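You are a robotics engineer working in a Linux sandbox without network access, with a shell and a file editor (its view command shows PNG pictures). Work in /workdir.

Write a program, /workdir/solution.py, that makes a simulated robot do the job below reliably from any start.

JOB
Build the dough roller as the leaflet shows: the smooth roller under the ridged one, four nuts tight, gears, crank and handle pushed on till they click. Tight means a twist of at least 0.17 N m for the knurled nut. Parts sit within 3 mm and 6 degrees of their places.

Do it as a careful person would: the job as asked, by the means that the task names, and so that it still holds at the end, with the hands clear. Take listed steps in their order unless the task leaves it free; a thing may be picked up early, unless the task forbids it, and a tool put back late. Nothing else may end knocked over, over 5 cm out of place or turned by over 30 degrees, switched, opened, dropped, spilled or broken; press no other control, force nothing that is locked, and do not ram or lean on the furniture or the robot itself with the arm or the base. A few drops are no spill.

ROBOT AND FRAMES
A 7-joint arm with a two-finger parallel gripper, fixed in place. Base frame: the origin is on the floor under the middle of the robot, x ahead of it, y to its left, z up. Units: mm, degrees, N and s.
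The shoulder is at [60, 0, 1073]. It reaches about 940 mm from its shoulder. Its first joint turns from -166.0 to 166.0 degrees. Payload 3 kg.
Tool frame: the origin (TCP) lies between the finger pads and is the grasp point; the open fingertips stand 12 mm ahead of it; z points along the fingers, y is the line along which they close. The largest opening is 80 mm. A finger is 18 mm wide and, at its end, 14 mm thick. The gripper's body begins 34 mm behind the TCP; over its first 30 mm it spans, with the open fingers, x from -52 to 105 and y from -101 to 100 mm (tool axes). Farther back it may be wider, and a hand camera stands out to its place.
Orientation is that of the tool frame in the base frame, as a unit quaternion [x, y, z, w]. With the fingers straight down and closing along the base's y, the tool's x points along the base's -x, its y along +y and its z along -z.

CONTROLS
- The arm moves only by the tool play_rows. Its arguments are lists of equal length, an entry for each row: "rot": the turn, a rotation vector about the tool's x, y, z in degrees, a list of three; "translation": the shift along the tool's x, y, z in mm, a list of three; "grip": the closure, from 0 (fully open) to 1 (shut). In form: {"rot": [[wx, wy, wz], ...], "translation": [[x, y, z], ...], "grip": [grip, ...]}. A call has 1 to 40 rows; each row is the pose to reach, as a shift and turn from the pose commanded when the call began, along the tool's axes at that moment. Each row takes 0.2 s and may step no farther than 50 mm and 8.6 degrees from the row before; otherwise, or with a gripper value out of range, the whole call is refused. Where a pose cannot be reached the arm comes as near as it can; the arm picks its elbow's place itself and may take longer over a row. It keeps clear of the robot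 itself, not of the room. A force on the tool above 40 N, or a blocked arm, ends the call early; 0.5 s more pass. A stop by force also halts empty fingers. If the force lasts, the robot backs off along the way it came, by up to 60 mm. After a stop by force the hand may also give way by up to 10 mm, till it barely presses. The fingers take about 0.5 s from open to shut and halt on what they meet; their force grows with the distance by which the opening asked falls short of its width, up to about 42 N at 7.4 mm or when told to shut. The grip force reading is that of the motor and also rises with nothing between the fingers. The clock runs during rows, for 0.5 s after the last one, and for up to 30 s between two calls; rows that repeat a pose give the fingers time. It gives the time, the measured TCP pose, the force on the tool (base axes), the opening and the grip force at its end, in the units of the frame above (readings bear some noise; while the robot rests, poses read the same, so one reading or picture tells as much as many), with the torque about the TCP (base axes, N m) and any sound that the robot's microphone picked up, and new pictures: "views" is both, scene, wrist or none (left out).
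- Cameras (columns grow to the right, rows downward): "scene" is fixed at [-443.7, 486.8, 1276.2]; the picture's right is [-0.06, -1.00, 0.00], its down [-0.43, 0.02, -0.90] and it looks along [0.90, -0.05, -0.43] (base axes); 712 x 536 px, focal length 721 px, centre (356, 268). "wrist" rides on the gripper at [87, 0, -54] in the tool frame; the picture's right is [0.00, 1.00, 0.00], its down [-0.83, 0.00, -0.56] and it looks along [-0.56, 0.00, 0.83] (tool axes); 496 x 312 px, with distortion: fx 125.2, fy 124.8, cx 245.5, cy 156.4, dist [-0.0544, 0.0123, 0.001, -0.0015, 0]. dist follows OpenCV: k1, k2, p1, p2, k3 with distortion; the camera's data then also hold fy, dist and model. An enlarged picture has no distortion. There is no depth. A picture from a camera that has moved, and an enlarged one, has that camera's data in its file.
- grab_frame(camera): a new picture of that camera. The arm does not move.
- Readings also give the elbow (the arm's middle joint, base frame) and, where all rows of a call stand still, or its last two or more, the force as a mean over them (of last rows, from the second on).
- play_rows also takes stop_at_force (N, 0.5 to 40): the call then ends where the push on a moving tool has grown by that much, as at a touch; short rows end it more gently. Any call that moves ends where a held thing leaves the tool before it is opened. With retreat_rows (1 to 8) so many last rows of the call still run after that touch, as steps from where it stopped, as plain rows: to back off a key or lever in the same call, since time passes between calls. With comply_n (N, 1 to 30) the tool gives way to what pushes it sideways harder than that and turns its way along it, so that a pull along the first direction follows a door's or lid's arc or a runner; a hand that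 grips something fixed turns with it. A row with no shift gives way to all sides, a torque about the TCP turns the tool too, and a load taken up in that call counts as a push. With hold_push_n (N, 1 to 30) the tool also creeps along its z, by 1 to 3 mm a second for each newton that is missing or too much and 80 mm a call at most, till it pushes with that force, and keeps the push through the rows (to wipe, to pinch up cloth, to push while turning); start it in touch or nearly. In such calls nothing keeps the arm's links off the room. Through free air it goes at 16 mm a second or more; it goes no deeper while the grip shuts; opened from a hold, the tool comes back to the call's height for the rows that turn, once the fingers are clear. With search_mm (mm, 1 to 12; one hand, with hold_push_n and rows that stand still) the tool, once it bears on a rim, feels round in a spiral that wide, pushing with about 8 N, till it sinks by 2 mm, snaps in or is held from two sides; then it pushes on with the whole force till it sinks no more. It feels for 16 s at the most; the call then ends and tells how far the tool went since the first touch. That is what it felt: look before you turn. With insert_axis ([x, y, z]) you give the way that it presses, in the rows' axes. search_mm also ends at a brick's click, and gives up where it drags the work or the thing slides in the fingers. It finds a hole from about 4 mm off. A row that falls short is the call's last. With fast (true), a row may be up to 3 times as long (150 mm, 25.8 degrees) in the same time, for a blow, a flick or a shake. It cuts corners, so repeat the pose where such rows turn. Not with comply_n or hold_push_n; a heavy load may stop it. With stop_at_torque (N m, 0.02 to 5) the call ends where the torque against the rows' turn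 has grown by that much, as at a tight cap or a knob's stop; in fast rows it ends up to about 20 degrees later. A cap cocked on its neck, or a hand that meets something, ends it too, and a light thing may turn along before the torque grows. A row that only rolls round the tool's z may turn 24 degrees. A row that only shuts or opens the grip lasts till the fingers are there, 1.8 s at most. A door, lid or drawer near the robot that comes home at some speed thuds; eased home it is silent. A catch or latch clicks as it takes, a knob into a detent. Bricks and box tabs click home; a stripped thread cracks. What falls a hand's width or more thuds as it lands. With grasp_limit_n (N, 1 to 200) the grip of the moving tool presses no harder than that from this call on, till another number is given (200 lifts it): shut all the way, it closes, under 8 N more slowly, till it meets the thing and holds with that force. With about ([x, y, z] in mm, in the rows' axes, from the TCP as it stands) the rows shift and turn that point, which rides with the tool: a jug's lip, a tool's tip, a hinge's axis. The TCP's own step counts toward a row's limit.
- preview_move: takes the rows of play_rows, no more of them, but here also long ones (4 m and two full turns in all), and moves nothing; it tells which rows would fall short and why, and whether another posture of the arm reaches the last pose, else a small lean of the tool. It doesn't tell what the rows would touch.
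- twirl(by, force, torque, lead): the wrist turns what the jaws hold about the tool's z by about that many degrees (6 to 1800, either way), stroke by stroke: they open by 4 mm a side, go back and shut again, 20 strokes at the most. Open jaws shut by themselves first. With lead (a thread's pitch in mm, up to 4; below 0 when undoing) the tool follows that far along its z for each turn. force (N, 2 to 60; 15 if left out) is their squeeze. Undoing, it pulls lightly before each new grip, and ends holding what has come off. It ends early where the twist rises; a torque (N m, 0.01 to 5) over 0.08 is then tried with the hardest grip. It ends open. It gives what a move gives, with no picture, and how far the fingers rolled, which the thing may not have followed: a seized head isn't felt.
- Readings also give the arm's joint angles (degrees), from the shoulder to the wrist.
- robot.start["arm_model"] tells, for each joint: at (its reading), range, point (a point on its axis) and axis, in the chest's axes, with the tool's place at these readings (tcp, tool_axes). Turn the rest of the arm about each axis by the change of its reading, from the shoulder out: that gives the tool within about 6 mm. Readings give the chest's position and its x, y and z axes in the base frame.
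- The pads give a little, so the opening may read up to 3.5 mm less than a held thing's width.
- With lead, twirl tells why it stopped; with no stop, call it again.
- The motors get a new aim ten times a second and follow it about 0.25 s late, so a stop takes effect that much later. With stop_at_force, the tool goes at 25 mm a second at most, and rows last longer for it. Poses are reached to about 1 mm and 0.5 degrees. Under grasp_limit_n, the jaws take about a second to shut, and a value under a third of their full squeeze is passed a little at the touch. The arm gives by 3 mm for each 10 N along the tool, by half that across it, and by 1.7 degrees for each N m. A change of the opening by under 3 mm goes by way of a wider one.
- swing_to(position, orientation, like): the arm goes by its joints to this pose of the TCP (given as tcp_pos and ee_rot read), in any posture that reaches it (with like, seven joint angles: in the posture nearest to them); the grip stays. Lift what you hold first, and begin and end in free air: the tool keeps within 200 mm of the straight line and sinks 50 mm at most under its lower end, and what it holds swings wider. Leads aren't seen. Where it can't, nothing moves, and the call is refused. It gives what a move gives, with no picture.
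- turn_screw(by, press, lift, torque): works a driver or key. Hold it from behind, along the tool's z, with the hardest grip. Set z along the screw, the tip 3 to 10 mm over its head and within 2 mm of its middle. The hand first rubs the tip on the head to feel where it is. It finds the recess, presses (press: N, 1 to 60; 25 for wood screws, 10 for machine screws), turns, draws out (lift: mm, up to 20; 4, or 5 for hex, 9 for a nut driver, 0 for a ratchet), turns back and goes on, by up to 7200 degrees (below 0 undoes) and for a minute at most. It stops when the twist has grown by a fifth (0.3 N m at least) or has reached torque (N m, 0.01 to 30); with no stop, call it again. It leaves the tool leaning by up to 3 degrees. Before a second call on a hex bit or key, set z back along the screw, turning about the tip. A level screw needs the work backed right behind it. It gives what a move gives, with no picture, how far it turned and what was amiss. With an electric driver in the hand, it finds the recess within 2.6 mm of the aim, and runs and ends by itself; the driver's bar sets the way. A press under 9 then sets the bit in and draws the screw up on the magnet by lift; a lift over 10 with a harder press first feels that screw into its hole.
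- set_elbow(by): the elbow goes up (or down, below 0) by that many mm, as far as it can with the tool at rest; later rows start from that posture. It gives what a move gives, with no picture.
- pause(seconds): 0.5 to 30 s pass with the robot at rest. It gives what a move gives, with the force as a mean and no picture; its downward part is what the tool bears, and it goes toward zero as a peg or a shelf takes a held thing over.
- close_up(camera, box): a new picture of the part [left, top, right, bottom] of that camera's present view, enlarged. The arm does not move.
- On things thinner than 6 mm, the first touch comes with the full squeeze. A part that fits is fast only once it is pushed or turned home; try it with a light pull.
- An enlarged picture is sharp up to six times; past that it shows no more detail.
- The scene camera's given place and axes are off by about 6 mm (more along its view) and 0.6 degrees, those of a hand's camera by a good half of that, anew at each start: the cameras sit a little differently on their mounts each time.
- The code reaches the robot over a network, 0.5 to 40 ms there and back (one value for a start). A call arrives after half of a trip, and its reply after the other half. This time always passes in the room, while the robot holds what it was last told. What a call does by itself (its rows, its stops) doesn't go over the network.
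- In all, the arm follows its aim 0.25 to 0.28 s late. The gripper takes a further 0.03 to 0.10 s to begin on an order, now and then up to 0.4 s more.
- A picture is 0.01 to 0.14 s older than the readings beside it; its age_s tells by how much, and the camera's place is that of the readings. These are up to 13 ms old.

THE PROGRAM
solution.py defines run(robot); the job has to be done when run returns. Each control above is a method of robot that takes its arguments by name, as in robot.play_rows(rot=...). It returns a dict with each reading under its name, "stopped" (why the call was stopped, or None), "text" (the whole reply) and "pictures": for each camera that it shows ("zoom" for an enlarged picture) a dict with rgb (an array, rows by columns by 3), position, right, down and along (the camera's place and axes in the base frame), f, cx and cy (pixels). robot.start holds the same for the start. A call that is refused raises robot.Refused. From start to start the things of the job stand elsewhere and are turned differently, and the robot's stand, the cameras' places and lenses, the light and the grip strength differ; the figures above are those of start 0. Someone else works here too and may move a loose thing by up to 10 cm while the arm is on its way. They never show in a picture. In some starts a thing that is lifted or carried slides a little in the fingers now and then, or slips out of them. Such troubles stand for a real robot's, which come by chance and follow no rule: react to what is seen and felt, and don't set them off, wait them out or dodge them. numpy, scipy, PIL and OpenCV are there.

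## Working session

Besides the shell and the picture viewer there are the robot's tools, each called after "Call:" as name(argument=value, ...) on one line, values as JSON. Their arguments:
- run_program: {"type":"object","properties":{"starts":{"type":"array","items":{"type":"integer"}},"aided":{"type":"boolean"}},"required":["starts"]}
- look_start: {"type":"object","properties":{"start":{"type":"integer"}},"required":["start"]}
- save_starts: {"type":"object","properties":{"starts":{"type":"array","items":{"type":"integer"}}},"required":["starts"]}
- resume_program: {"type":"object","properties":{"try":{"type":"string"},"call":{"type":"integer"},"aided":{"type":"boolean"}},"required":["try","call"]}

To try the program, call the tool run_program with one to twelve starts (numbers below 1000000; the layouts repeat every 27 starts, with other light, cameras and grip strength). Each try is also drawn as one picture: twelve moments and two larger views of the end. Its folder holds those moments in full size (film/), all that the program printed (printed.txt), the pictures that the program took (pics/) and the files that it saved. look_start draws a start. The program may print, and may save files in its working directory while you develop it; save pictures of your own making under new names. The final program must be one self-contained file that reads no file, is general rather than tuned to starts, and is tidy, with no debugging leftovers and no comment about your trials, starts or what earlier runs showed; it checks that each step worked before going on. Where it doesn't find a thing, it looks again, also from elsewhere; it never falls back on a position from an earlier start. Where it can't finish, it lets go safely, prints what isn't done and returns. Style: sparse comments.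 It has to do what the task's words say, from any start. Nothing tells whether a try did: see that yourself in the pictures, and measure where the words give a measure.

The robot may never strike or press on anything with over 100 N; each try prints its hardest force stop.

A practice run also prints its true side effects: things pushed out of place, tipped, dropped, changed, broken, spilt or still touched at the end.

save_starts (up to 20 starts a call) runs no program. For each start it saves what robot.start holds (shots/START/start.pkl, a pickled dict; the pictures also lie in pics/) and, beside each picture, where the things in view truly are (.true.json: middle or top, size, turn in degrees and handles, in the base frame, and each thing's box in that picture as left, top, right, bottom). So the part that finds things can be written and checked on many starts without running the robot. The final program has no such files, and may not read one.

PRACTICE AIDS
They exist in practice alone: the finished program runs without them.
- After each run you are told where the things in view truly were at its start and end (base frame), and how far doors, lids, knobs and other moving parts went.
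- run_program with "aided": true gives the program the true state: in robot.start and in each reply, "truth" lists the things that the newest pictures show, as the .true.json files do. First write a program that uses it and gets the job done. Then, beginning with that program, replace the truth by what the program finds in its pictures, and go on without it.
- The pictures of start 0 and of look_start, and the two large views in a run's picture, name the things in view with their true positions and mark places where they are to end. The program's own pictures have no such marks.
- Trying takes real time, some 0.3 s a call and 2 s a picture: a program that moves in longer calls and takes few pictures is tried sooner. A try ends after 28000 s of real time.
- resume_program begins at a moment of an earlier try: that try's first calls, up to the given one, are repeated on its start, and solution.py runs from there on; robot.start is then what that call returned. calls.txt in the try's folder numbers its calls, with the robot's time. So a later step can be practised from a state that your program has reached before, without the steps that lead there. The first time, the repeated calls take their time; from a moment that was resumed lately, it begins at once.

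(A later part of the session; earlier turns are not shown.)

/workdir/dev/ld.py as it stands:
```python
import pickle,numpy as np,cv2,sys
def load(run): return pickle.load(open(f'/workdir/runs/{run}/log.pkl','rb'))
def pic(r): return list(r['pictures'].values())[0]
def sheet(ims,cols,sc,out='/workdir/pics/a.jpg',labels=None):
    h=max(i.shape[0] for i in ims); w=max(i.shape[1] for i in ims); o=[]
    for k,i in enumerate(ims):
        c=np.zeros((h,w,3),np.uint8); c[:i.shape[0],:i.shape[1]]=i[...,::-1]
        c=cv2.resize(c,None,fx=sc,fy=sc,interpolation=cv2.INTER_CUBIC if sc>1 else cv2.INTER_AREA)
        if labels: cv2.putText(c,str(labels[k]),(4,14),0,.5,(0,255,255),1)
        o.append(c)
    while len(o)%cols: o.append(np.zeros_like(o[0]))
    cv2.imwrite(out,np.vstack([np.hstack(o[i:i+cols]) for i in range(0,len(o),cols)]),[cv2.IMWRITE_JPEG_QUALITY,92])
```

```bash
cd /workdir/dev; cat src/i_plan.py src/j_job.py
```

```text
# ---------------------------------------------------------------- planning grasps

STEEPEST = 62.0
LEAST_ROOM = 2.5


class Grasps:
    """Tool poses in a part's frame, with the width between the pads, the pinch's axis and a cost."""

    def __init__(self, poses, widths, costs):
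        self.poses, self.widths, self.costs = np.array(poses), np.array(widths, float), np.array(costs, float)


def grasps_of(kind):
    if not hasattr(kind, 'grasps'):
        pad = np.array(list(itertools.product(np.linspace(-8, 8, 7), [0], np.linspace(-7, 11, 7))))
        rows, known = [], set()
        for closing, width, *grid in kind.pinches:
            poses = []
            for degrees, sign, p in itertools.product(np.arange(0, 360, kind.step), (1, -1), itertools.product(*grid)):
                ahead = turn(closing, degrees) @ across(closing)[0]
                G = pose(p, np.column_stack([np.cross(sign * closing, ahead), sign * closing, ahead]))
                keys = [row.tobytes() for row in np.round(kind.symmetry @ G, 2) + 0.0]
                if keys[0] not in known:
                    known.update(keys)
                    poses.append(G)
            poses = np.array(poses)
            pads = [(pad + side * (width / 2 - 2.2) * Y) @ poses[:, :3, :3].transpose(0, 2, 1) + poses[:, None, :3, 3] for side in (-1, 1)]
            touch = np.minimum(*(kind.shape.holds(points).mean(1) for points in pads))
            touch /= touch.max()
            lo, hi = jaw_boxes(width, width)
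            room = gaps(kind.shape.skin, poses, lo[:, 4:], hi[:, 4:])
            rows += [(G, width, 1.5 * (1 - t) ** 2 + 0.3 * (width > 70)) for G, t, r in zip(poses, touch, room) if t > 0.33 and r > 4]
        kind.grasps = Grasps(*zip(*rows))
    return kind.grasps


class Seat:
    """Where a part is to go: its poses, the way it comes from, and the distance at which it begins to enter.

    short: the distances before its place at which it may be let go. suits picks out the grasps that can do it.
    """

    def __init__(self, poses, way, mouth, short=(0,), suits=lambda G: True):
        self.poses, self.way, self.mouth, self.short, self.suits = poses, way, mouth, short, suits
        self.run = mouth + 18

    def on(self, T):
        return Seat([T @ P for P in self.poses], T[:3, :3] @ self.way, self.mouth, self.short, self.suits)


class Choice:
    """A grasp G at the part's pose T, with the jaws' opening and the distance short of the place."""

    def __init__(self, cost, G, width, T, opening, short):
        self.cost, self.G, self.width, self.T, self.opening, self.short = cost, G, width, T, opening, short
        self.tool = T @ G


class Plan:
    """A pick, and where the part then goes: to its seat, or down for a new grasp."""

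    def __init__(self, cost, thing, pick, place, final):
        self.cost, self.thing, self.pick, self.place, self.final = cost, thing, pick, place, final


def cheapest(options):
    return min((o for o in options if o), key=lambda o: o.cost, default=None)


class Planner:
    def __init__(self, arm, world):
        self.arm, self.world = arm, world

    def choices(self, thing, seat, grasps, wanted, plays, leeway=0.0):
        """For each wanted grasp, its cheapest clear and reachable use at the seat."""
        places = np.array([T @ S for T in seat.poses for S in thing.kind.symmetry])
        g, s = (a.ravel() for a in np.meshgrid(np.flatnonzero(wanted), np.arange(len(places))))
        tilt = np.degrees(np.arccos(np.clip(-(places[s, 2, :3] * grasps.poses[g, :3, 2]).sum(1), -1, 1)))
        g, s, tilt = (a[tilt < STEEPEST + 3 * leeway] for a in (g, s, tilt))
        if not len(g):
            return {}
        tools, widths, least = places[s] @ grasps.poses[g], grasps.widths[g], LEAST_ROOM - leeway
        lever = np.linalg.norm((places[s, :3, 3] - tools[:, :3, 3])[:, :2], axis=1)
        base = (tilt / 45) ** 2 + thing.kind.heavy * (lever / 30) ** 2
        base += 0.1 * (3 - (tools[:, :3, :3] * self.arm.T[:3, :3]).sum((1, 2)))
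        for T in thing.failed:
            base += 3 * (np.linalg.norm(tools[:, :3, 3] - T[:3, 3], axis=1) < 20) * ((tools[:, :3, :3] * T[:3, :3]).sum((1, 2)) > 2.8)
        points = self.world.points(thing)

        def room_along(i, wide, offsets):
            room = np.full(len(i), 99.0)
            for d in offsets:
                j = np.flatnonzero(room > least)
                if len(j):
                    room[j] = np.minimum(room[j], hand_room(points, shifted(tools[i[j]], d), widths[i[j]], wide[j]))
            return room

        cost, opening, short = np.full(len(g), np.inf), np.zeros(len(g)), np.zeros(len(g))
        for gap, play in itertools.product(seat.short, plays):
            extra = gap / 6 + (plays[0] - play) / 12
            i = np.flatnonzero(base + extra < cost)
            wide = np.minimum(widths[i] + play, 80)
            room = room_along(i, wide, np.outer(np.linspace(gap, max(gap, seat.run), int(max(0, seat.run - gap) / 25) + 2), seat.way))
            trial = np.where(room > least, base[i] + extra + (np.maximum(8 - room, 0) / 4) ** 2, np.inf)
            better = trial < cost[i]
            cost[i[better]], opening[i[better]], short[i[better]] = trial[better], wide[better], gap
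        i = np.flatnonzero(np.isfinite(cost))
        rises = np.arange(30, ROD_TOP + 30 - places[0, 2, 3] - seat.run * seat.way[2], 30)
        cost[i[room_along(i, opening[i], seat.run * seat.way + np.outer(rises, Z)) <= least]] = np.inf
        for d in (0, 1):
            i = np.flatnonzero(np.isfinite(cost))
            if len(i):
                _, slack, joints = self.arm.kinematics.solve(shifted(tools[i], np.outer(np.maximum(short[i], d * seat.run), seat.way)))
                fine = (slack > 2 - leeway) & (arm_room(points, joints) > -5 * leeway)
                cost[i] += np.where(fine, (np.maximum(16 - slack, 0) / 14) ** 2, np.inf)
        best = {}
        for i in np.argsort(cost):
            if np.isfinite(cost[i]) and g[i] not in best:
                best[g[i]] = Choice(cost[i], grasps.poses[g[i]], widths[i], places[s[i]], opening[i], short[i])
        return best

    def picks(self, thing, T, indices):
        grasps = grasps_of(thing.kind)
        return self.choices(thing, Seat([T], Z, 27), grasps, np.isin(np.arange(len(grasps.poses)), list(indices)), (15, 7))

    def fits(self, thing, seat):
        grasps = grasps_of(thing.kind)
        return self.choices(thing, seat, grasps, [seat.suits(G) for G in grasps.poses], (6,))

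    def as_held(self, thing, seat, G, width):
        return self.choices(thing, seat, Grasps([G], [width], [0]), [seat.suits(G)], (6,), 2.0).get(0)

    def direct(self, thing, fits):
        """The cheapest pick from which the part can go straight to its seat."""
        costs = grasps_of(thing.kind).costs
        return cheapest(Plan(pick.cost + fits[g].cost + costs[g], thing, pick, fits[g], True)
                        for g, pick in self.picks(thing, thing.T, fits).items())

    def free_spots(self, thing, count=3):
        spots = np.array([(x, y, 0.0) for x in range(-390, 400, 20) for y in range(-160, 200, 20)])
        points = self.world.points(thing)
        room = cKDTree(points[points[:, 2] > 2, :2]).query(spots[:, :2])[0] - thing.shape.radius
        room = np.minimum(room, 30 + np.minimum(spots[:, :2] - BOARD[0], BOARD[1] - spots[:, :2]).min(1) - thing.shape.radius)
        distance = np.linalg.norm((spots - self.arm.kinematics.shoulder)[:, :2], axis=1)
        merit = np.minimum(room, 70) - np.maximum(np.abs(distance - 560) - 80, 0) / 2 - np.linalg.norm(spots - thing.T[:3, 3], axis=1) / 30
        chosen = []
        for i in np.argsort(-merit):
            if len(chosen) < count and room[i] > 4 and all(norm(spots[i] - p) > 70 for p in chosen):
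                chosen.append(spots[i])
        return chosen

    def resting_places(self, thing):
        """Poses in which the part can be set down, grouped by the way up: in its empty cradle, and on each firm face."""
        kind, others = thing.kind, self.world.loose()
        groups = [[T for k, T in self.world.cradles
                   if k is kind and all(norm(t.T[:3, 3] - T[:3, 3]) > 30 for t in others if t is not thing)]]
        spots = self.free_spots(thing)
        for R in (align(up, Z) for up, _, _ in kind.rests):
            if steady(kind, R) or (kind.cradle and not any(groups)):
                F = pose((0, 0, -(kind.shape.corners @ R[2]).min()), R)
                groups.append([pose(spot, turn(Z, yaw)) @ F for spot in spots for yaw in range(0, 360, 45)])
        return [group for group in groups if group]

    def staged(self, thing, fits=None):
        """A pick and a place to set the part down, from which it is fewer regrasps from its seat."""
        kind, grasps = thing.kind, grasps_of(thing.kind)
        groups, usable = self.resting_places(thing), []
        for group in groups:
            tools = (group[0] @ kind.symmetry)[:, None] @ grasps.poses
            fine = -tools[..., 2, 2] > np.cos(np.radians(STEEPEST))
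            widths = np.broadcast_to(grasps.widths, fine.shape)[fine]
            fine[fine] = hand_room(np.zeros((0, 3)), tools[fine], widths, widths + 7) > LEAST_ROOM
            usable.append(fine.any(0))
        picks = self.picks(thing, thing.T, np.flatnonzero(np.any(usable, axis=0))) if groups else {}
        onward = grasps.costs + [0 if fits is None else fits[g].cost if g in fits else np.inf for g in range(len(grasps.costs))]
        best = None
        for regrasps in range(1, 4):
            fresh = [i for i, u in enumerate(usable) if np.isfinite(onward[u]).any()]
            for i in fresh:
                first = sorted((g for g in picks if usable[i][g]), key=lambda g: picks[g].cost + grasps.costs[g])[:40]
                then = [g for g in np.argsort(onward) if usable[i][g] and np.isfinite(onward[g])][:30]
                for T in groups[i] if first else ():
                    plan = cheapest(Plan(picks[g].cost + down.cost + grasps.costs[g] + 2 * regrasps, thing, picks[g], down, False)
                                    for g, down in self.picks(thing, T, first).items())
                    if plan and (not best or plan.cost < best.cost):
                        plan.cost += min((up.cost + onward[g] for g, up in self.picks(thing, T, then).items()), default=np.inf)
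                        best = cheapest([best, plan]) if np.isfinite(plan.cost) else best
            if best or not fresh:
                break
            onward = np.where(np.any([usable[i] for i in fresh], axis=0), np.minimum(onward, grasps.costs + 2), onward)
        return best

    def making_room(self, thing, fits):
        """Sets aside a neighbour that keeps the fingers from this part."""
        near = [t for t in self.world.loose() if t is not thing and norm(t.middle - thing.middle) < 230]
        for other in sorted(near, key=lambda t: cKDTree(t.corners).query(apply(thing.T, thing.shape.skin))[0].min()):
            self.world.things.remove(other)
            helps = self.direct(thing, fits) or self.staged(thing, fits)
            self.world.things.append(other)
            plan = helps and self.staged(other)
            if plan:
                return plan

    def plan(self, things, fits):
        return (cheapest(self.direct(t, fits) for t in things) or cheapest(self.staged(t, fits) for t in things)
                or cheapest(self.making_room(t, fits) for t in things))

    def down_as_held(self, thing, G, width):
        return cheapest(self.as_held(thing, Seat(group, Z, 27), G, width) for group in self.resting_places(thing))


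def steady(kind, R):
    """Whether the part stands firm when turned so."""
    corners = kind.shape.corners @ R.T
    foot = corners[corners[:, 2] < corners[:, 2].min() + 0.5, :2].astype(np.float32)
    return len(foot) > 2 and cv2.pointPolygonTest(cv2.convexHull(foot), tuple((R @ kind.shape.middle)[:2]), True) > 7


def leaflet():
    """The steps in order, with their seats on the base; the handle's seat is on the crank."""
    def on_rods(x, height, top):
        mouth = ROD_TOP - top + height
        return Seat([pose((x, 0, top - height / 2))], Z, mouth, sorted({0, *range(10, int(mouth - height - 15), 10)}))

    def axial(G):
        return abs(G[2, 2]) > 0.997 and norm(G[:2, 3]) < 1.6 and -10.5 < G[2, 3] * G[2, 2] < -5.5

    steps = [(RAMP, Seat([pose((0, RAMP_Y, PLATE + 25))], Z, PEG_TOP - PLATE)), (FEED, Seat([pose((0, FEED_Y, PLATE + 38))], Z, PEG_TOP - PLATE))]
    steps += [(TALL, on_rods(x, 55, LOWER)) for x in (-ROD_X, ROD_X)]
    steps += [(SMOOTH, Seat([pose((0, 0, LOWER))], Z, 40, range(24, 40, 2)))]
    steps += [(MIDDLE, on_rods(x, 42, UPPER)) for x in (-ROD_X, ROD_X)]
    steps += [(RIDGED, Seat([pose((0, 0, UPPER))], Z, 10))]
    steps += [(CAP, on_rods(x, 24, CAP_TOP)) for x in (-ROD_X, ROD_X)]
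    steps += [(GUARD, Seat([pose((0, 0, CAP_TOP))], Z, ROD_TOP - CAP_TOP))]
    steps += [(NUT, Seat([pose((a * ROD_X, b * ROD_Y, GUARD_TOP + 7))], Z, ROD_TOP - GUARD_TOP, suits=axial)) for a, b in SIGNS]
    steps += [(GEAR, Seat([pose((COLLAR + 6, 0, z))], X, mouth)) for z, mouth in ((LOWER, 31.5), (UPPER, 13.5))]
    steps += [(CRANK, Seat([pose((COLLAR + 12, 0, LOWER)) @ S for S in spins(X, 15)], X, 19.5, suits=lambda G: abs(G[1, 1]) > 0.9))]
    return steps + [(HANDLE, Seat([pose((17 + 22.5, -THROW, 0))], X, 28))]
# ---------------------------------------------------------------- looking, carrying and picking

STATIONS = [(390, 90), (130, 90), (-130, 90), (-390, 90)]
MORE_STATIONS = [(-400, 0), (-250, 180), (250, 0), (400, 180)]
OVER_LOOSE = 88.0


def grid(xs, ys):
    spots = np.array([(x, y, 0.0) for x in np.arange(*xs, 7) for y in np.arange(*ys, 7)])
    return spots[~EASEL.holds(spots + Z, -5)]


class Handler:
    """Finds, picks up, carries and sets down parts. G is the tool's pose in the frame of the held part."""

    def __init__(self, robot):
        self.arm, self.world = Arm(robot), World()
        self.planner = Planner(self.arm, self.world)
        self.held, self.G, self.span = None, None, 0.0
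        self.last_seen = {}

    def take_stock(self, wanted=KINDS, thorough=False):
        spots, views = grid((-600, 540), (-250, 270)), []
        for stations in (STATIONS, MORE_STATIONS):
            self.go(raised(self.arm.T, 300))
            views += survey(self.arm, stations)
            keep('survey', dict(views=views, frame=inv(self.arm.to_frame)))  # dev
            update(self.world, views, spots, thorough=thorough)
            if not any(self.world.missing(kind) for kind in wanted):
                return
        if not thorough:
            update(self.world, views, spots, thorough=True)

    def look_round(self, place, kind=None):
        """Looks over the things near a place, from further sides while one of this kind is missing."""
        place = np.array([*place[:2], 0.0])
        spots, views = grid(place[0] + np.array([-170, 170]), place[1] + np.array([-170, 170])), []
        heights = (0, -10) + (PLATE, 92, GUARD_TOP) * (norm(place - self.world.base[:3, 3]) < 200)
        self.arm.aim_opening(80)
        outward = heading(place - self.arm.kinematics.shoulder)
        for spin in (outward, outward + 90, outward - 90):
            self.go(within_reach(self.arm, pose(place * [1, 0.7, 0] + 260 * Z, tool_axes(spin))))
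            views += [self.arm.picture([place + turn(Z, spin) @ [ahead + 110 * a, 170 * b, 20] for a, b in SIGNS]) for ahead in (-70, 70)]
            keep('round%d' % _state['calls'], dict(views=views, place=place))  # dev
            update(self.world, views, spots, heights, True)
            if not kind or not self.world.missing(kind):
                return

    def find(self, kind):
        if kind in self.last_seen:
            self.look_round(self.last_seen.pop(kind), kind)
        if not self.world.loose(kind):
            self.take_stock([kind], True)
        if not self.world.loose(kind):
            raise Trouble('the %s was not found' % kind.name)

    def lose(self, thing, place, why):
        self.world.things.remove(thing)
        self.last_seen[thing.kind] = place
        raise Trouble('the %s %s' % (thing.kind.name, why))

    def photograph(self, points, *subjects):
        """A picture round these points, which knows what may hide the subjects."""
        view = self.arm.picture(points)
        view.blockers += [(shape, T, -0.5) for shape, T in self.world.bodies(self.held, *subjects)]
        if self.held and self.held not in subjects:
            view.blockers.append((self.held.shape, self.arm.T @ inv(self.G), 1.0))
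        return view

    def measure(self, thing):
        view = self.photograph(around(thing.shape, thing.T, 15), thing)
        fit = refine([view], thing.kind, thing.T, (4, 3, 2, 1.5, 1, 0.7), 25)
        fit.paint = colour_score([view], thing.kind.colour, apply(fit.T, thing.kind.paint)[None])[0]
        note('look', thing.kind.name, fit.share, fit.paint, 'moved', fit.T[:3, 3] - thing.T[:3, 3], rotvec(fit.T @ inv(thing.T)))  # dev
        show(view, thing.shape, fit.T)  # dev
        return view, fit

    def look_at(self, thing, sure):
        view, fit = self.measure(thing)
        if fit.share < (0.5 if sure else thing.kind.sharp) or fit.paint < 0.5:
            self.lose(thing, thing.middle, 'is not where it was')
        thing.put(right_way_round([view], thing.kind, fit.T, 1.5))
        if any(kind is thing.kind and norm(T[:3, 3] - thing.T[:3, 3]) < 8 for kind, T in self.world.cradles):
            self.world.note_cradle(thing)

    def check_hold(self):
        if self.held and self.arm.width < self.span - 4:
            thing, self.held = self.held, None
            self.lose(thing, self.arm.T[:3, 3], 'slipped out')

    def measure_hold(self):
        """Measures how the held part lies in the fingers; false if the picture does not tell."""
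        self.check_hold()
        thing, arm = self.held, self.arm
        T = arm.T @ inv(self.G)
        view = self.photograph(around(thing.shape, T, 12), thing)
        fit = fit_pose([view], thing.shape, T, (2, 0.7, 2, 1, 3, 1), arm.T, reaches=(3, 2, 1.5, 1, 0.7, 0.5), tries=12, good=0.8)
        if fit.share < thing.kind.sharp:
            wide = fit_pose([view], thing.shape, T, (6, 1, 6, 3, 12, 3), arm.T, reaches=(5, 3, 2, 1.5, 1, 0.7, 0.5), tries=30, good=0.8)
            fit = wide if wide.share > fit.share + 0.1 else fit
        note('hold', thing.kind.name, fit.share, fit.x, fit.sigma)  # dev
        show(view, thing.shape, fit.T)  # dev
        if fit.share > 0.4:
            self.G = inv(fit.T) @ arm.T
        return fit.share > 0.4

    def go(self, T):
        """Takes the hand to T by the lowest clear way."""
        arm = self.arm
        points = self.world.points(self.held)
        far = norm((T[:3, 3] - arm.T[:3, 3])[:2]) > 60

        def room(poses):
            poses = np.array(poses)
            lo, hi = jaw_boxes(0, max(arm.width, 80 * (1 - arm.closure)))
            least = hand_room(points, poses, 0, max(arm.width, 80 * (1 - arm.closure)))
            lowest = box_corners(poses, lo.repeat(len(poses), 0), hi.repeat(len(poses), 0))[..., 2].min(1)
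            if self.held:
                carried = poses @ inv(self.G)
                lowest = np.minimum(lowest, (self.held.shape.corners @ carried[:, 2, :3].T).min(0) + carried[:, 2, 3])
                least = np.minimum(least, load_room(points, carried, self.held.shape))
            return np.minimum(least, lowest + 22 - OVER_LOOSE * far)

        need = 22.0 if far else min(22.0, *(room([arm.T, T]) - 1))
        for height in np.arange(min(arm.T[2, 3], T[2, 3]), 440, 20):
            rows = [raised(arm.T, height)] + arm.arc(raised(arm.T, height), raised(T, height))
            rows += [between(A, B, 2)[0] for A, B in zip(rows, rows[1:])]
            if room(rows).min() >= need and arm_room(points, arm.kinematics.solve(rows)[2]).min() > 0:
                break
        arrived = arm.travel(T, height)
        note('go', T[:3, 3], 'height', height, 'off', arm.off(T), np.round(arm.q), arm.stopped)  # dev
        self.check_hold()
        if not arrived:
            raise Trouble('the arm did not get where it should')

    def pick(self, thing, choice):
        arm = self.arm
        arm.aim_opening(choice.opening)
        above = shifted(choice.tool, 45 * Z)
        if arm.off(above)[0] > 35 or arm.off(above)[1] > 6:
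            self.go(above)
        free = arm.play(line(arm.T, above, 5) + line(above, shifted(choice.tool, 30 * Z), 8))
        free = free and arm.move(choice.tool, 5, stop_at_force=7)
        if free and arm.off(choice.tool)[0] > 1.3:
            arm.move(choice.tool)
        note('at grasp', arm.T[:3, 3] - choice.tool[:3, 3], arm.force, arm.stopped)  # dev
        if arm.off(choice.tool)[0] < 3:
            G = inv(choice.T) @ arm.T
            arm.grip(0)
            note('gripped', arm.width, choice.width, arm.force)  # dev
            if abs(arm.width - choice.width + 0.7) < 3.5:
                self.held, self.span, self.G = thing, arm.width, G @ pose((0, (inv(G) @ choice.G)[1, 3], 0))
                on_base = norm((thing.middle - self.world.base[:3, 3])[:2]) < 110
                arm.shift(max(45, (ROD_TOP + 15 - thing.corners[:, 2].min()) * on_base) * Z, 10)
                return self.check_hold()
            arm.grip(choice.opening)
        thing.failed.append(choice.tool)
        arm.shift(50 * Z, 10)
        self.look_round(thing.middle)
        raise Trouble('the fingers did not get hold of the ' + thing.kind.name)

    def set_down(self, choice):
        """Lowers the held part till it rests, and lets go."""
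        arm, thing = self.arm, self.held
        self.go(shifted(choice.T @ self.G, 45 * Z))
        self.measure_hold()
        goal = choice.T @ self.G
        arm.play(line(arm.T, shifted(goal, 35 * Z), 5) + line(shifted(goal, 35 * Z), shifted(goal, -5 * Z), 5), stop_at_force=6)
        self.check_hold()
        note('set down', thing.kind.name, arm.T[:3, 3] - goal[:3, 3], arm.force, desc(choice))  # dev
        if arm.T[2, 3] > goal[2, 3] + 6:
            self.world.unknown.append(pose((*choice.T[:2, 3], 0)))
            arm.shift(50 * Z, 10)
            raise Trouble('something lies where the %s was to be set down' % thing.kind.name)
        thing.put(choice.T)
        thing.failed, self.held = [], None
        arm.grip(choice.opening)
        arm.shift(60 * Z, 12)

    def put_aside(self):
        choice = self.planner.down_as_held(self.held, self.G, self.span)
        if not choice:
            raise Trouble('there is no place to set the %s down' % self.held.kind.name)
        self.set_down(choice)

    def fetch(self, kind, seat):
        """Ends with a part of this kind in hand, held so that it can go to the seat."""
        fits, seen, sure = None, None, False
        for _ in range(16):
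            if not self.world.loose(kind) or kind in self.last_seen:
                self.find(kind)
                sure = True
            fits = fits or self.planner.fits(self.world.loose(kind)[0], seat)
            plan = seen and seen.kind is kind and self.planner.direct(seen, fits) or self.planner.plan(self.world.loose(kind), fits)
            if not plan:
                self.lose(self.world.loose(kind)[0], self.world.loose(kind)[0].middle, 'cannot be grasped as it seems to lie')
            note('plan', plan.thing.kind.name, plan.final, plan.pick.width, plan.pick.G[:3, 3], desc(plan.pick), desc(plan.place))  # dev
            view_point = shifted(plan.pick.tool, 65 * Z)
            if seen is not plan.thing or self.arm.off(view_point)[0] > 40:
                self.arm.aim_opening(plan.pick.opening)
                self.go(view_point)
                self.look_at(plan.thing, sure)
                seen = plan.thing
                continue
            self.pick(plan.thing, plan.pick)
            self.measure_hold()
            if plan.final:
                return
            self.set_down(plan.place)
            seen, sure = None, False
        raise Trouble('no grasp of the %s suits its place' % kind.name)
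```

```bash
cd /workdir/dev; cat src/k_build.py; cat lib.py; cat L; cat ed.py; ls /workdir /workdir/runs /workdir/shots /tmp/things_*
```

```text
# ---------------------------------------------------------------- putting together

NUT_TORQUE, PITCH = 0.25, 1.0


class Builder(Handler):
    def measure_base(self, place):
        """Where the work lies as seen from here, against where it was thought to be."""
        world = self.world
        view = self.photograph([place + [90 * a, 70 * b, -30] for a, b in SIGNS] + [place + 30 * Z], *world.built())
        view.blockers += [(t.shape, t.T, -1.0) for t in world.built()]
        bodies = [(BASE, world.base)] + [(t.shape, t.T) for t in world.built()]

        def shift(x):
            return pose(place) @ twist([*x[:3], 0, 0, x[3]]) @ pose(-place)

        terms = [(view, shape, lambda x, T=T: view.to_camera @ shift(x) @ T) for shape, T in bodies]
        fit = best_fit(terms, (1, 1, 0.4, 0.4), reaches=(2, 1.5, 1, 0.7))
        if fit.share < 0.65:
            wide = best_fit(terms, (8, 8, 0.4, 3), 25, 0.75, reaches=(6, 4, 3, 2, 1.5, 1, 0.7))
            fit = wide if wide.share > fit.share + 0.12 else fit
        note('base now', fit.share, fit.count, fit.x, fit.sigma)  # dev
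        show(view, BASE, shift(fit.x) @ world.base, [(s, shift(fit.x) @ T) for s, T in bodies[1:]])  # dev
        if fit.share < 0.4:
            return np.eye(4)
        if norm(fit.x[:2]) > 1.5 or abs(fit.x[3]) > 0.7:
            world.move_base(shift([*fit.x[:2], 0, fit.x[3]]))
        return shift(fit.x)

    def seat_of(self, kind, seat):
        return seat.on(self.world.built(CRANK)[0].T if kind is HANDLE else self.world.base)

    def left(self, goal, way):
        return (self.arm.T[:3, 3] - goal[:3, 3]) @ way

    def astray(self, goal, way):
        return norm(np.cross(self.arm.T[:3, 3] - goal[:3, 3], way))

    def wiggle(self, way, degrees):
        """Rocks the held part about its way while it bears on what stops it."""
        arm = self.arm
        centre = (arm.T @ inv(self.G))[:3, 3]
        rows = [pose(centre - 2 * way, turn(way, degrees * k)) @ pose(-centre) @ arm.T for k in np.sin(np.arange(17) * np.pi / 8)]
        arm.play(rows)

    def advance(self, seat, goal, short, near):
        """Brings the held part along the seat's way till it is within near of its stop; false if it will not go."""
        arm, way, kind = self.arm, seat.way, self.held.kind
        end, remedies = short or -3, 0
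        for d in (seat.mouth + 10, seat.mouth + 3):
            arm.move(shifted(goal, d * way), 4, stop_at_force=6)
            note('  before', d, arm.T[:3, 3] - goal[:3, 3], arm.off(goal)[1], arm.stopped)  # dev
        arm.move(shifted(goal, max(end, seat.mouth - 20) * way), 4, stop_at_force=6)
        for _ in range(9):
            note('  at', arm.T[:3, 3] - goal[:3, 3], arm.off(goal)[1], arm.force, tail(arm))  # dev
            self.check_hold()
            before = self.left(goal, way)
            if self.astray(goal, way) > 3.5:
                return False
            if before < short + near:
                return True
            free = arm.shift((end - before) * way, 5, stop_at_force=12, comply_n=2)
            if not free and before - self.left(goal, way) < 1.5:
                remedies += 1
                note('  remedy', remedies, arm.T[:3, 3] - goal[:3, 3], arm.force)  # dev
                if remedies > 3:
                    return False
                if remedies == 2:
                    self.wiggle(way, 9 if kind is GEAR else 0.8)
                else:
                    arm.push(-way, 10, search_mm=2.5)
        return False

    def screw_on(self, seat, goal):
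        arm = self.arm
        for d in (seat.mouth + 10, seat.mouth + 3):
            arm.move(shifted(goal, d * Z), 4, stop_at_force=6)
        arm.move(shifted(goal, 4 * Z), 2, stop_at_force=4)
        note('  nut at', arm.T[:3, 3] - goal[:3, 3], arm.force, tail(arm))  # dev
        self.check_hold()
        if DEV['variant'] % 2:
            arm.push(-Z, 5, search_mm=2)
            note('  nut searched', arm.T[:3, 3] - goal[:3, 3], arm.force, tail(arm))  # dev
        room = arm.reply["joints allow a turn about the tool's z of"][0]
        if DEV['variant'] % 4 < 2 and room > 60:
            count = int(min(room - 15, 200) / 8)
            arm.play([arm.T @ pose(R=turn(Z, 8 * k)) for k in range(1, count + 1)], hold_push_n=5)
            note('  nut turned', 8 * count, arm.T[:3, 3] - goal[:3, 3], arm.force, arm.reply['moment'], tail(arm))  # dev
            start = arm.T
            arm.shift(3 * Z, 1, stop_at_force=4)
            note('  nut pulled', arm.T[:3, 3] - goal[:3, 3], arm.force, tail(arm))  # dev
            arm.move(start, 1, stop_at_force=6)
        thing, self.held = self.held, None
        for _ in range(5):
            arm.take(arm.robot.twirl(by=1800, lead=PITCH, torque=NUT_TORQUE))
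            note('  twirl', arm.T[:3, 3] - goal[:3, 3], arm.force, arm.width, arm.q[6], tail(arm))  # dev
            if self.left(goal, Z) < 1.5 or arm.stopped:
                break
        self.held = thing
        return True

    def click_on(self, seat, goal):
        arm, way = self.arm, seat.way
        arm.heard = ''
        if not self.advance(seat, goal, 0, 5) and self.astray(goal, way) > 3.5:
            return False
        for force in (10, 16, 24, 32):
            if 'click' in arm.heard:
                break
            arm.shift(-(self.left(goal, way) + 10) * way, 2, stop_at_force=force)
            note('  push', force, arm.T[:3, 3] - goal[:3, 3], arm.force, arm.width, tail(arm))  # dev
            self.check_hold()
        arm.shift(6 * way, 1, stop_at_force=3)
        note('  pull', arm.T[:3, 3] - goal[:3, 3], arm.force, arm.width, tail(arm))  # dev
        if not arm.stopped:
            arm.shift(-6 * way, 2, stop_at_force=8)
        return self.left(goal, way) < 8

    def install(self, kind, step):
        """Takes the held part to its seat, puts it in and checks it."""
        arm, thing = self.arm, self.held
        for _ in range(4):
            seat = self.seat_of(kind, step)
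            choice = self.planner.as_held(thing, seat, self.G, self.span)
            if not choice:
                break
            note('fit', desc(choice))  # dev
            ready = shifted(choice.tool, seat.run * seat.way)
            self.go(ready)
            self.measure_hold()
            T = self.measure_base(choice.T[:3, 3]) @ choice.T
            goal = T @ self.G
            if norm(goal[:3, 3] - choice.tool[:3, 3]) > 3 or norm(rotvec(inv(goal) @ choice.tool)) > 3:
                continue
            if kind is NUT:
                done = self.screw_on(seat, goal)
            elif seat.way[2] < 0.5:
                done = self.click_on(seat, goal)
            else:
                done = self.advance(seat, goal, choice.short, 2.5)
            if done:
                thing.put(min((P for P in self.seat_of(kind, step).poses), key=lambda P: norm(P - T)) if kind is not CRANK else T)
                thing.built, self.held = True, None
                arm.grip(choice.opening)
                note('released', arm.width, arm.force, tail(arm))  # dev
                arm.shift(max(50, seat.run - self.left(goal, seat.way)) * seat.way, 15)
                return self.inspect(thing)
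            arm.shift((seat.run - self.left(goal, seat.way)) * seat.way, 5, comply_n=2)
            self.check_hold()
        self.put_aside()
        raise Trouble('the %s did not go into its place' % kind.name)

    def inspect(self, thing):
        arm = self.arm
        if thing.kind in (GEAR, CRANK, HANDLE):
            self.go(within_reach(arm, look_pose(thing.middle, tool_axes(180), 190)))
        view = self.photograph(around(thing.shape, thing.T, 55 if thing.kind is CRANK else 15), thing)
        starts = [thing.T @ S for S in (spins(X, 10) if thing.kind is CRANK else [np.eye(4)])]
        fit = max((fit_pose([view], thing.shape, T, (2, 2, 2, 2, 2, 2), tries=20 // len(starts), good=0.75) for T in starts), key=lambda f: f.share)
        note('placed', thing.kind.name, fit.share, fit.x, fit.T[:3, 3], fit.T[:3, 1])  # dev
        show(view, thing.shape, fit.T)  # dev
        if fit.share > 0.55 and thing.kind in (SMOOTH, RIDGED, CRANK):
            thing.put(fit.T)

    def complete(self, kind, step):
        for attempt in range(6):
            try:
                if self.held and self.held.kind is not kind:
                    self.put_aside()
                if not self.held:
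                    self.fetch(kind, self.seat_of(kind, step))
                return self.install(kind, step)
            except Trouble as trouble:
                note('TROUBLE', trouble)  # dev
                reason = trouble
        raise reason

    def withdraw(self):
        if self.held:
            self.put_aside()
        self.go(raised(self.arm.T, 320))


def run(robot):
    builder, steps = Builder(robot), leaflet()
    steps = dev_steps(steps)  # dev
    try:
        calibrate(builder.arm)
        builder.take_stock()
        while steps:
            note('STEP', steps[0][0].name)  # dev
            builder.complete(*steps[0])
            steps.pop(0)
    except (Trouble, robot.Refused) as trouble:
        print('Stopped: %s. Not done: %s.' % (trouble, ', '.join(kind.name for kind, _ in steps)))
    try:
        builder.withdraw()
    except (Trouble, robot.Refused) as trouble:
        print('The hand could not be withdrawn: %s.' % trouble)
import glob,os
for _f in sorted(glob.glob('/workdir/dev/src/*.py')):
    exec(compile(open(_f).read(),_f,'exec'))
from ld import *
np.set_printoptions(precision=2,suppress=True,linewidth=170)
def draw(view,items,sc=2,crop=None):
    im=cv2.resize(np.ascontiguousarray(view.rgb),None,fx=sc,fy=sc,interpolation=cv2.INTER_CUBIC)
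    for shape,T in items:
        p,uv,n,w=seen_edges(view,shape,view.to_camera@T)
        for (u,v) in (uv+.5)*sc-.5: cv2.circle(im,(int(round(u*8)),int(round(v*8))),9,(255,0,255),-1,cv2.LINE_AA,3)
    return im
def note(*a): print(*a)
def keep(*a): pass
def unplain(t):
    if isinstance(t,dict) and 'view' in t:
        v=View.__new__(View); v.cast=None; v.__dict__.update(t['view']); v._smooth=None
        v.blockers=[(hand_shape(v.hand[1]),v.hand[0],1.5)] if hasattr(v,'hand') else []
        return v
    if isinstance(t,list): return [unplain(a) for a in t]
    if isinstance(t,dict): return {k:unplain(v) for k,v in t.items()}
    return t
def kept(run,name):
    return unplain(pickle.load(open(glob.glob(f'/workdir/runs/{run}*/{name}.pkl')[0],'rb')))
import json
def truth(s):
    s=int(str(s).split('start')[-1]); L={}
    for f in glob.glob(f'/workdir/shots/{s}/pics/*.true.json'):
        for t in json.load(open(f))['things']: L[(t['name'],tuple(t['centre']))]=t
    return list(L.values())

def survey_data(r,n=14):
    d=kept(r,'survey')
    if 'kit' in d:
        cal=kept(r,'calibration')
        for v in cal+d['views']:
            m=inv(v.given)@v.T; v.given=inv(d['kit'])@v.given; v.correct(m); v.blockers=[(b[0],inv(d['kit'])@b[1],b[2]) for b in v.blockers]
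        c=board_colour(cal)
        for v in d['views']: v.cast=c
    return d['views'][:n],d.get('kit',d.get('frame'))

def pic_of(run,n,kind='zoom'):
    f=glob.glob(f'/workdir/runs/{run}/pics/{n:03d}_{kind}.png')[0]
    d=json.load(open(f[:-4]+'.json')); d['rgb']=cv2.imread(f)[...,::-1].copy(); return d
def zooms(run): return sorted(int(os.path.basename(f)[:3]) for f in glob.glob(f'/workdir/runs/{run}/pics/*_zoom.png'))
def call_map(run):
    cs=[int(l.split()[0]) for l in open(f'/workdir/runs/{run}/calls.txt') if 'close_up' in l]
    return dict(zip(cs,zooms(run)))
#!/bin/bash
# usage: L run [from-pattern]
cat /workdir/runs/$1*/log.txt | sed -E 's/  +/ /g; s/\[ /[/g; s/ \]/]/g; s/stopped in row [0-9]+: the force on the tool changed.*/TOUCH/; s/stopped in row [0-9]+: the force on the tool passed.*/FORCE40/' | cut -c1-${W:-190}
def sub(f,a,b):
    f='/workdir/dev/'+f; s=open(f).read(); assert s.count(a)==1,(f,a,s.count(a)); open(f,'w').write(s.replace(a,b))
def cut(f,a,b,new):
    f='/workdir/dev/'+f; s=open(f).read(); i=s.index(a); j=s.index(b,i) if b else len(s); open(f,'w').write(s[:i]+new+s[j:])
/tmp/things_007_start0.pkl
/tmp/things_007_start1.pkl
/tmp/things_007_start5.pkl
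/tmp/things_007_start8.pkl
/tmp/things_008_start14.pkl
/tmp/things_008_start19.pkl
/tmp/things_008_start2.pkl
/tmp/things_008_start3.pkl
/tmp/things_008_start6.pkl
/tmp/things_008_start9.pkl

/workdir:
dev
pics
runs
shots
solution.py
start0

/workdir/runs:
002_start0
003_start2
004_start2
005_start11
005_start3
005_start4
005_start7
006_start4
007_start0
007_start1
007_start5
007_start8
008_start11
008_start14
008_start17
008_start19
008_start2
008_start3
008_start6
008_start9
009_start4
009_start7
010_start7
011_start7
012_start7
013_start7

/workdir/shots:
0
1
10
11
12
13
14
15
16
17
18
19
2
3
4
5
6
7
8
9
```

View /workdir/start0/pics/000_scene.png

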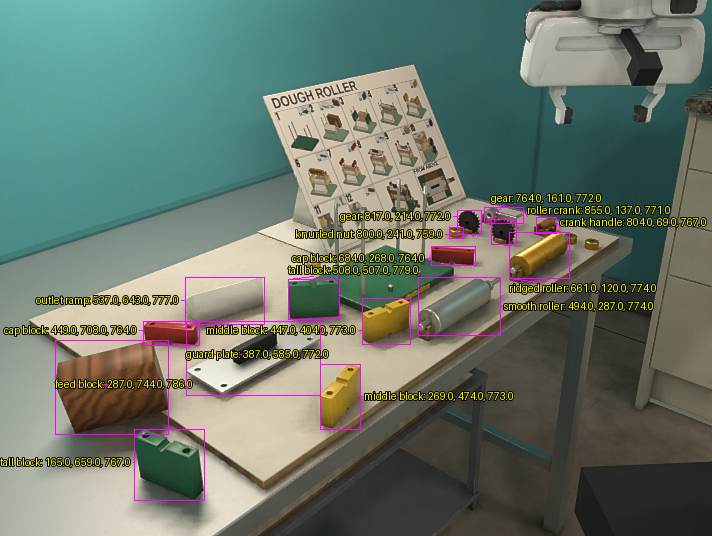

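```bash
cd /workdir; ls pics; cat dev/ld.py; head -c 2500 runs/013_start7/texts.txt; ./dev/L 013 | tail -30
```

```text
a.jpg
b.jpg
m0.jpg
m1.jpg
import pickle,numpy as np,cv2,sys
def load(run): return pickle.load(open(f'/workdir/runs/{run}/log.pkl','rb'))
def pic(r): return list(r['pictures'].values())[0]
def sheet(ims,cols,sc,out='/workdir/pics/a.jpg',labels=None):
    h=max(i.shape[0] for i in ims); w=max(i.shape[1] for i in ims); o=[]
    for k,i in enumerate(ims):
        c=np.zeros((h,w,3),np.uint8); c[:i.shape[0],:i.shape[1]]=i[...,::-1]
        c=cv2.resize(c,None,fx=sc,fy=sc,interpolation=cv2.INTER_CUBIC if sc>1 else cv2.INTER_AREA)
        if labels: cv2.putText(c,str(labels[k]),(4,14),0,.5,(0,255,255),1)
        o.append(c)
    while len(o)%cols: o.append(np.zeros_like(o[0]))
    cv2.imwrite(out,np.vstack([np.hstack(o[i:i+cols]) for i in range(0,len(o),cols)]),[cv2.IMWRITE_JPEG_QUALITY,92])
#133 play_rows {'rot': (11, [-1.73, -22.44, 5.78]), 'translation': (11, [83.97, -229.34, 163.78]), 'grip': (11, 0.31)}
time_s: 299.5
tcp_pos: [374.9, 261.4, 899.6]
ee_rot: [0.379, 0.916, 0.05, -0.121]
wrist_force: [0.1, 0.6, -0.5]
mean force: [-0.16, 0.02, -0.06]
moment: [0.01, 0.0, 0.02]
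grip_width: 54.9
grip_force: 0.0
joint angles: [41.9, -3.7, -5.6, 151.9, 24.8, 36.8, 60.7]
elbow: [109.4, 32.1, 1393.8]
joints allow a turn about the tool's z of: [50.0, -270.0]
chest position: [-0.2, 0.0, 1073.1]
chest axes: [[1.0, 0.0, 0.0], [0.0, 1.0, 0.0], [0.0, 0.0, 1.0]]
stops so far: 4, the hardest at 55 N
#134 play_rows {'rot': (5, [-0.09, -0.2, 0.0]), 'translation': (5, [-15.15, 1.75, 57.83]), 'grip': (5, 0.31)}
time_s: 301.0
tcp_pos: [376.7, 263.9, 839.3]
ee_rot: [0.378, 0.917, 0.051, -0.118]
wrist_force: [-1.0, -0.6, 0.1]
mean force: [0.2, 0.21, -0.69]
moment: [0.02, -0.01, -0.01]
grip_width: 54.9
grip_force: 0.1
joint angles: [42.4, 6.9, -3.9, 150.9, 34.0, 27.9, 52.4]
elbow: [149.9, 75.0, 1374.8]
joints allow a turn about the tool's z of: [70.0, -260.0]
chest position: [-0.2, 0.0, 1073.1]
chest axes: [[1.0, 0.0, 0.0], [0.0, 1.0, 0.0], [0.0, 0.0, 1.0]]
stops so far: 4, the hardest at 55 N
#135 close_up {'camera': 'wrist', 'box': [99.95596574458042, 76.56307058676902, 387.17069825996225, 257.23040233031566]}

#136 play_rows {'rot': (6, [0.1, 0.14, 0.26]), 'translation': (6, [-11.84, -1.11, 41.0]), 'grip': (6, 0.31)}
time_s: 305.3
tcp_pos: [377.4, 261.9, 797.2]
ee_rot: [0.381, 0.915, 0.052, -0.118]
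wrist_force: [-0.7, 0.9, 0.0]
mean force: [0.08, -0.14, -0.48]
moment: [-0.02, -0.01, 0.0]
grip_width: 54.9
grip_force: 0.0
joint angles: [44.1, 14.7, -4.2, 148.7, 43.2, 23.5, 44.4]
elbow: [179.0, 107.9, 1358.2]
joints allow a turn about the tool's z of: [80.0, -330.0]
chest position: [-0.2, 0.0, 1073.1]
chest axes: [[1.0, 0.0, 0.0], [0.0, 1.0, 0.0], [0.0, 0.0, 1.0]]
stops so far: 4, the hardest at 55 N
#137 play_rows {'rot': (6, [0.26, 0.09, -0.13]), 'translation': (6, [-4.92, -0.09, 22.05]), 'grip': (6, 0.31), 'stop_at_force': 8}
time_s: 307.3
tcp_pos: [376.9, 262.4, 774.2]
ee_rot: [0.382, 0.915, 0.05, -0.122]
wrist_force: [0.5, 0.6, -0.7]
mean force: [0.17, -0.05, 0.06]
moment: [0.0, 0.04, -0.04]
grip_width: 54.9
grip_force: 0.1
joint angles: [42.6, 19.2, -2.1, 146.9, 47.2, 21.8, 40.7]
elbow: [195.4, 122.1, 1345.4]
joints allow a turn about the tool's z of: [80.0, -330.0]
chest position: [-0.2, 0.0, 1073.1]
chest axes: [[1.0, 0.0, 0.0], [0.0, 1.0, 0.0], [0.0, 0.0, 1[296 697] down [0.22 1.3 35.71] [0.78 0.64 1.4] TOUCH
[297 702] searched [4.23 1.21 22.81] [0.29 -1.26 6.01] 0]]
stops so far: 4, the hardest at 55 n
stopped in row 4: it sank and bears again, or is held from two sides; the commanded pose is now the measured one
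[298 703] down [4.23 1.21 22.81] [1.06 1.2 -0.] TOUCH
[299 710] searched [4.76 7.95 -13.3] [0.02 2.55 4.7] 0]]
stops so far: 4, the hardest at 55 n
stopped in row 4: it sank and bears again, or is held from two sides; the commanded pose is now the measured one
[300 712] released 78.80 [0.33 8.23 -0.63] 02, 0.0002, 1.0]]
stops so far: 4, the hardest at 55 n
[302 714] placed 0.31 [0.82 0.48 -2.54 -0.2 0.33 -0.91]
[302 714] CHECKPOINT 9
[305 726] go [-151.53 -28.07 86.11] height 206.11 off (1.86 0.39) [70.8 23.5 -15.1 127.4 11.4 30.2 75.9]
[306 726] look cap block 0.90 0.91 moved [-0.8 -0.38 -0.02] [-0. -0.01 -0.05]
[306 726] twin cap block 17.14 1.00
[306 726] plan cap block 74.00 [0. 0. 9.] c0.0 tilt0 lean(+0.0 +0.0) spin16 z21 op80 sh0 | c0.1 tilt0 lean(+0.0 +0.0) spin180 z134 op80 sh0 |
[309 732] pick stopped TOUCH
[309 732] TROUBLE the fingers met something on the way down
[312 738] go [-152.33 -28.45 86.09] height 64.29 off (0.75 0.17) [70. 23.4 -14.4 127.1 11.1 30.7 75.7]
[313 738] look cap block 0.91 0.91 moved [0.22 0.79 -0.03] [0. 0.01 -0.05]
[313 738] twin cap block 17.94 1.00
[313 738] plan cap block 74.00 [0. 0. 9.] c0.0 tilt0 lean(+0.0 +0.0) spin16 z21 op80 sh0 | c0.1 tilt0 lean(+0.0 +0.0) spin180 z134 op80 sh0 |
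[317 744] pick stopped TOUCH
[317 744] TROUBLE the fingers met something on the way down
[320 750] go [-152.11 -27.66 86.05] height 63.89 off (1.34 0.21) [69.5 23.3 -14.1 127. 10.6 30.9 75.9]
[321 750] look cap block 0.90 0.91 moved [0.41 -2.44 0.04] [-0. -0.02 0.06]
[321 750] twin cap block 17.71 1.00
[321 750] plan cap block 74.00 [0. 0. 9.] c0.0 tilt0 lean(+0.0 +0.0) spin16 z21 op80 sh0 | c0.1 tilt0 lean(+0.0 +0.0) spin180 z134 op80 sh0 |
[323 754] pick stopped TOUCH
[323 754] TROUBLE the fingers met something on the way down
```

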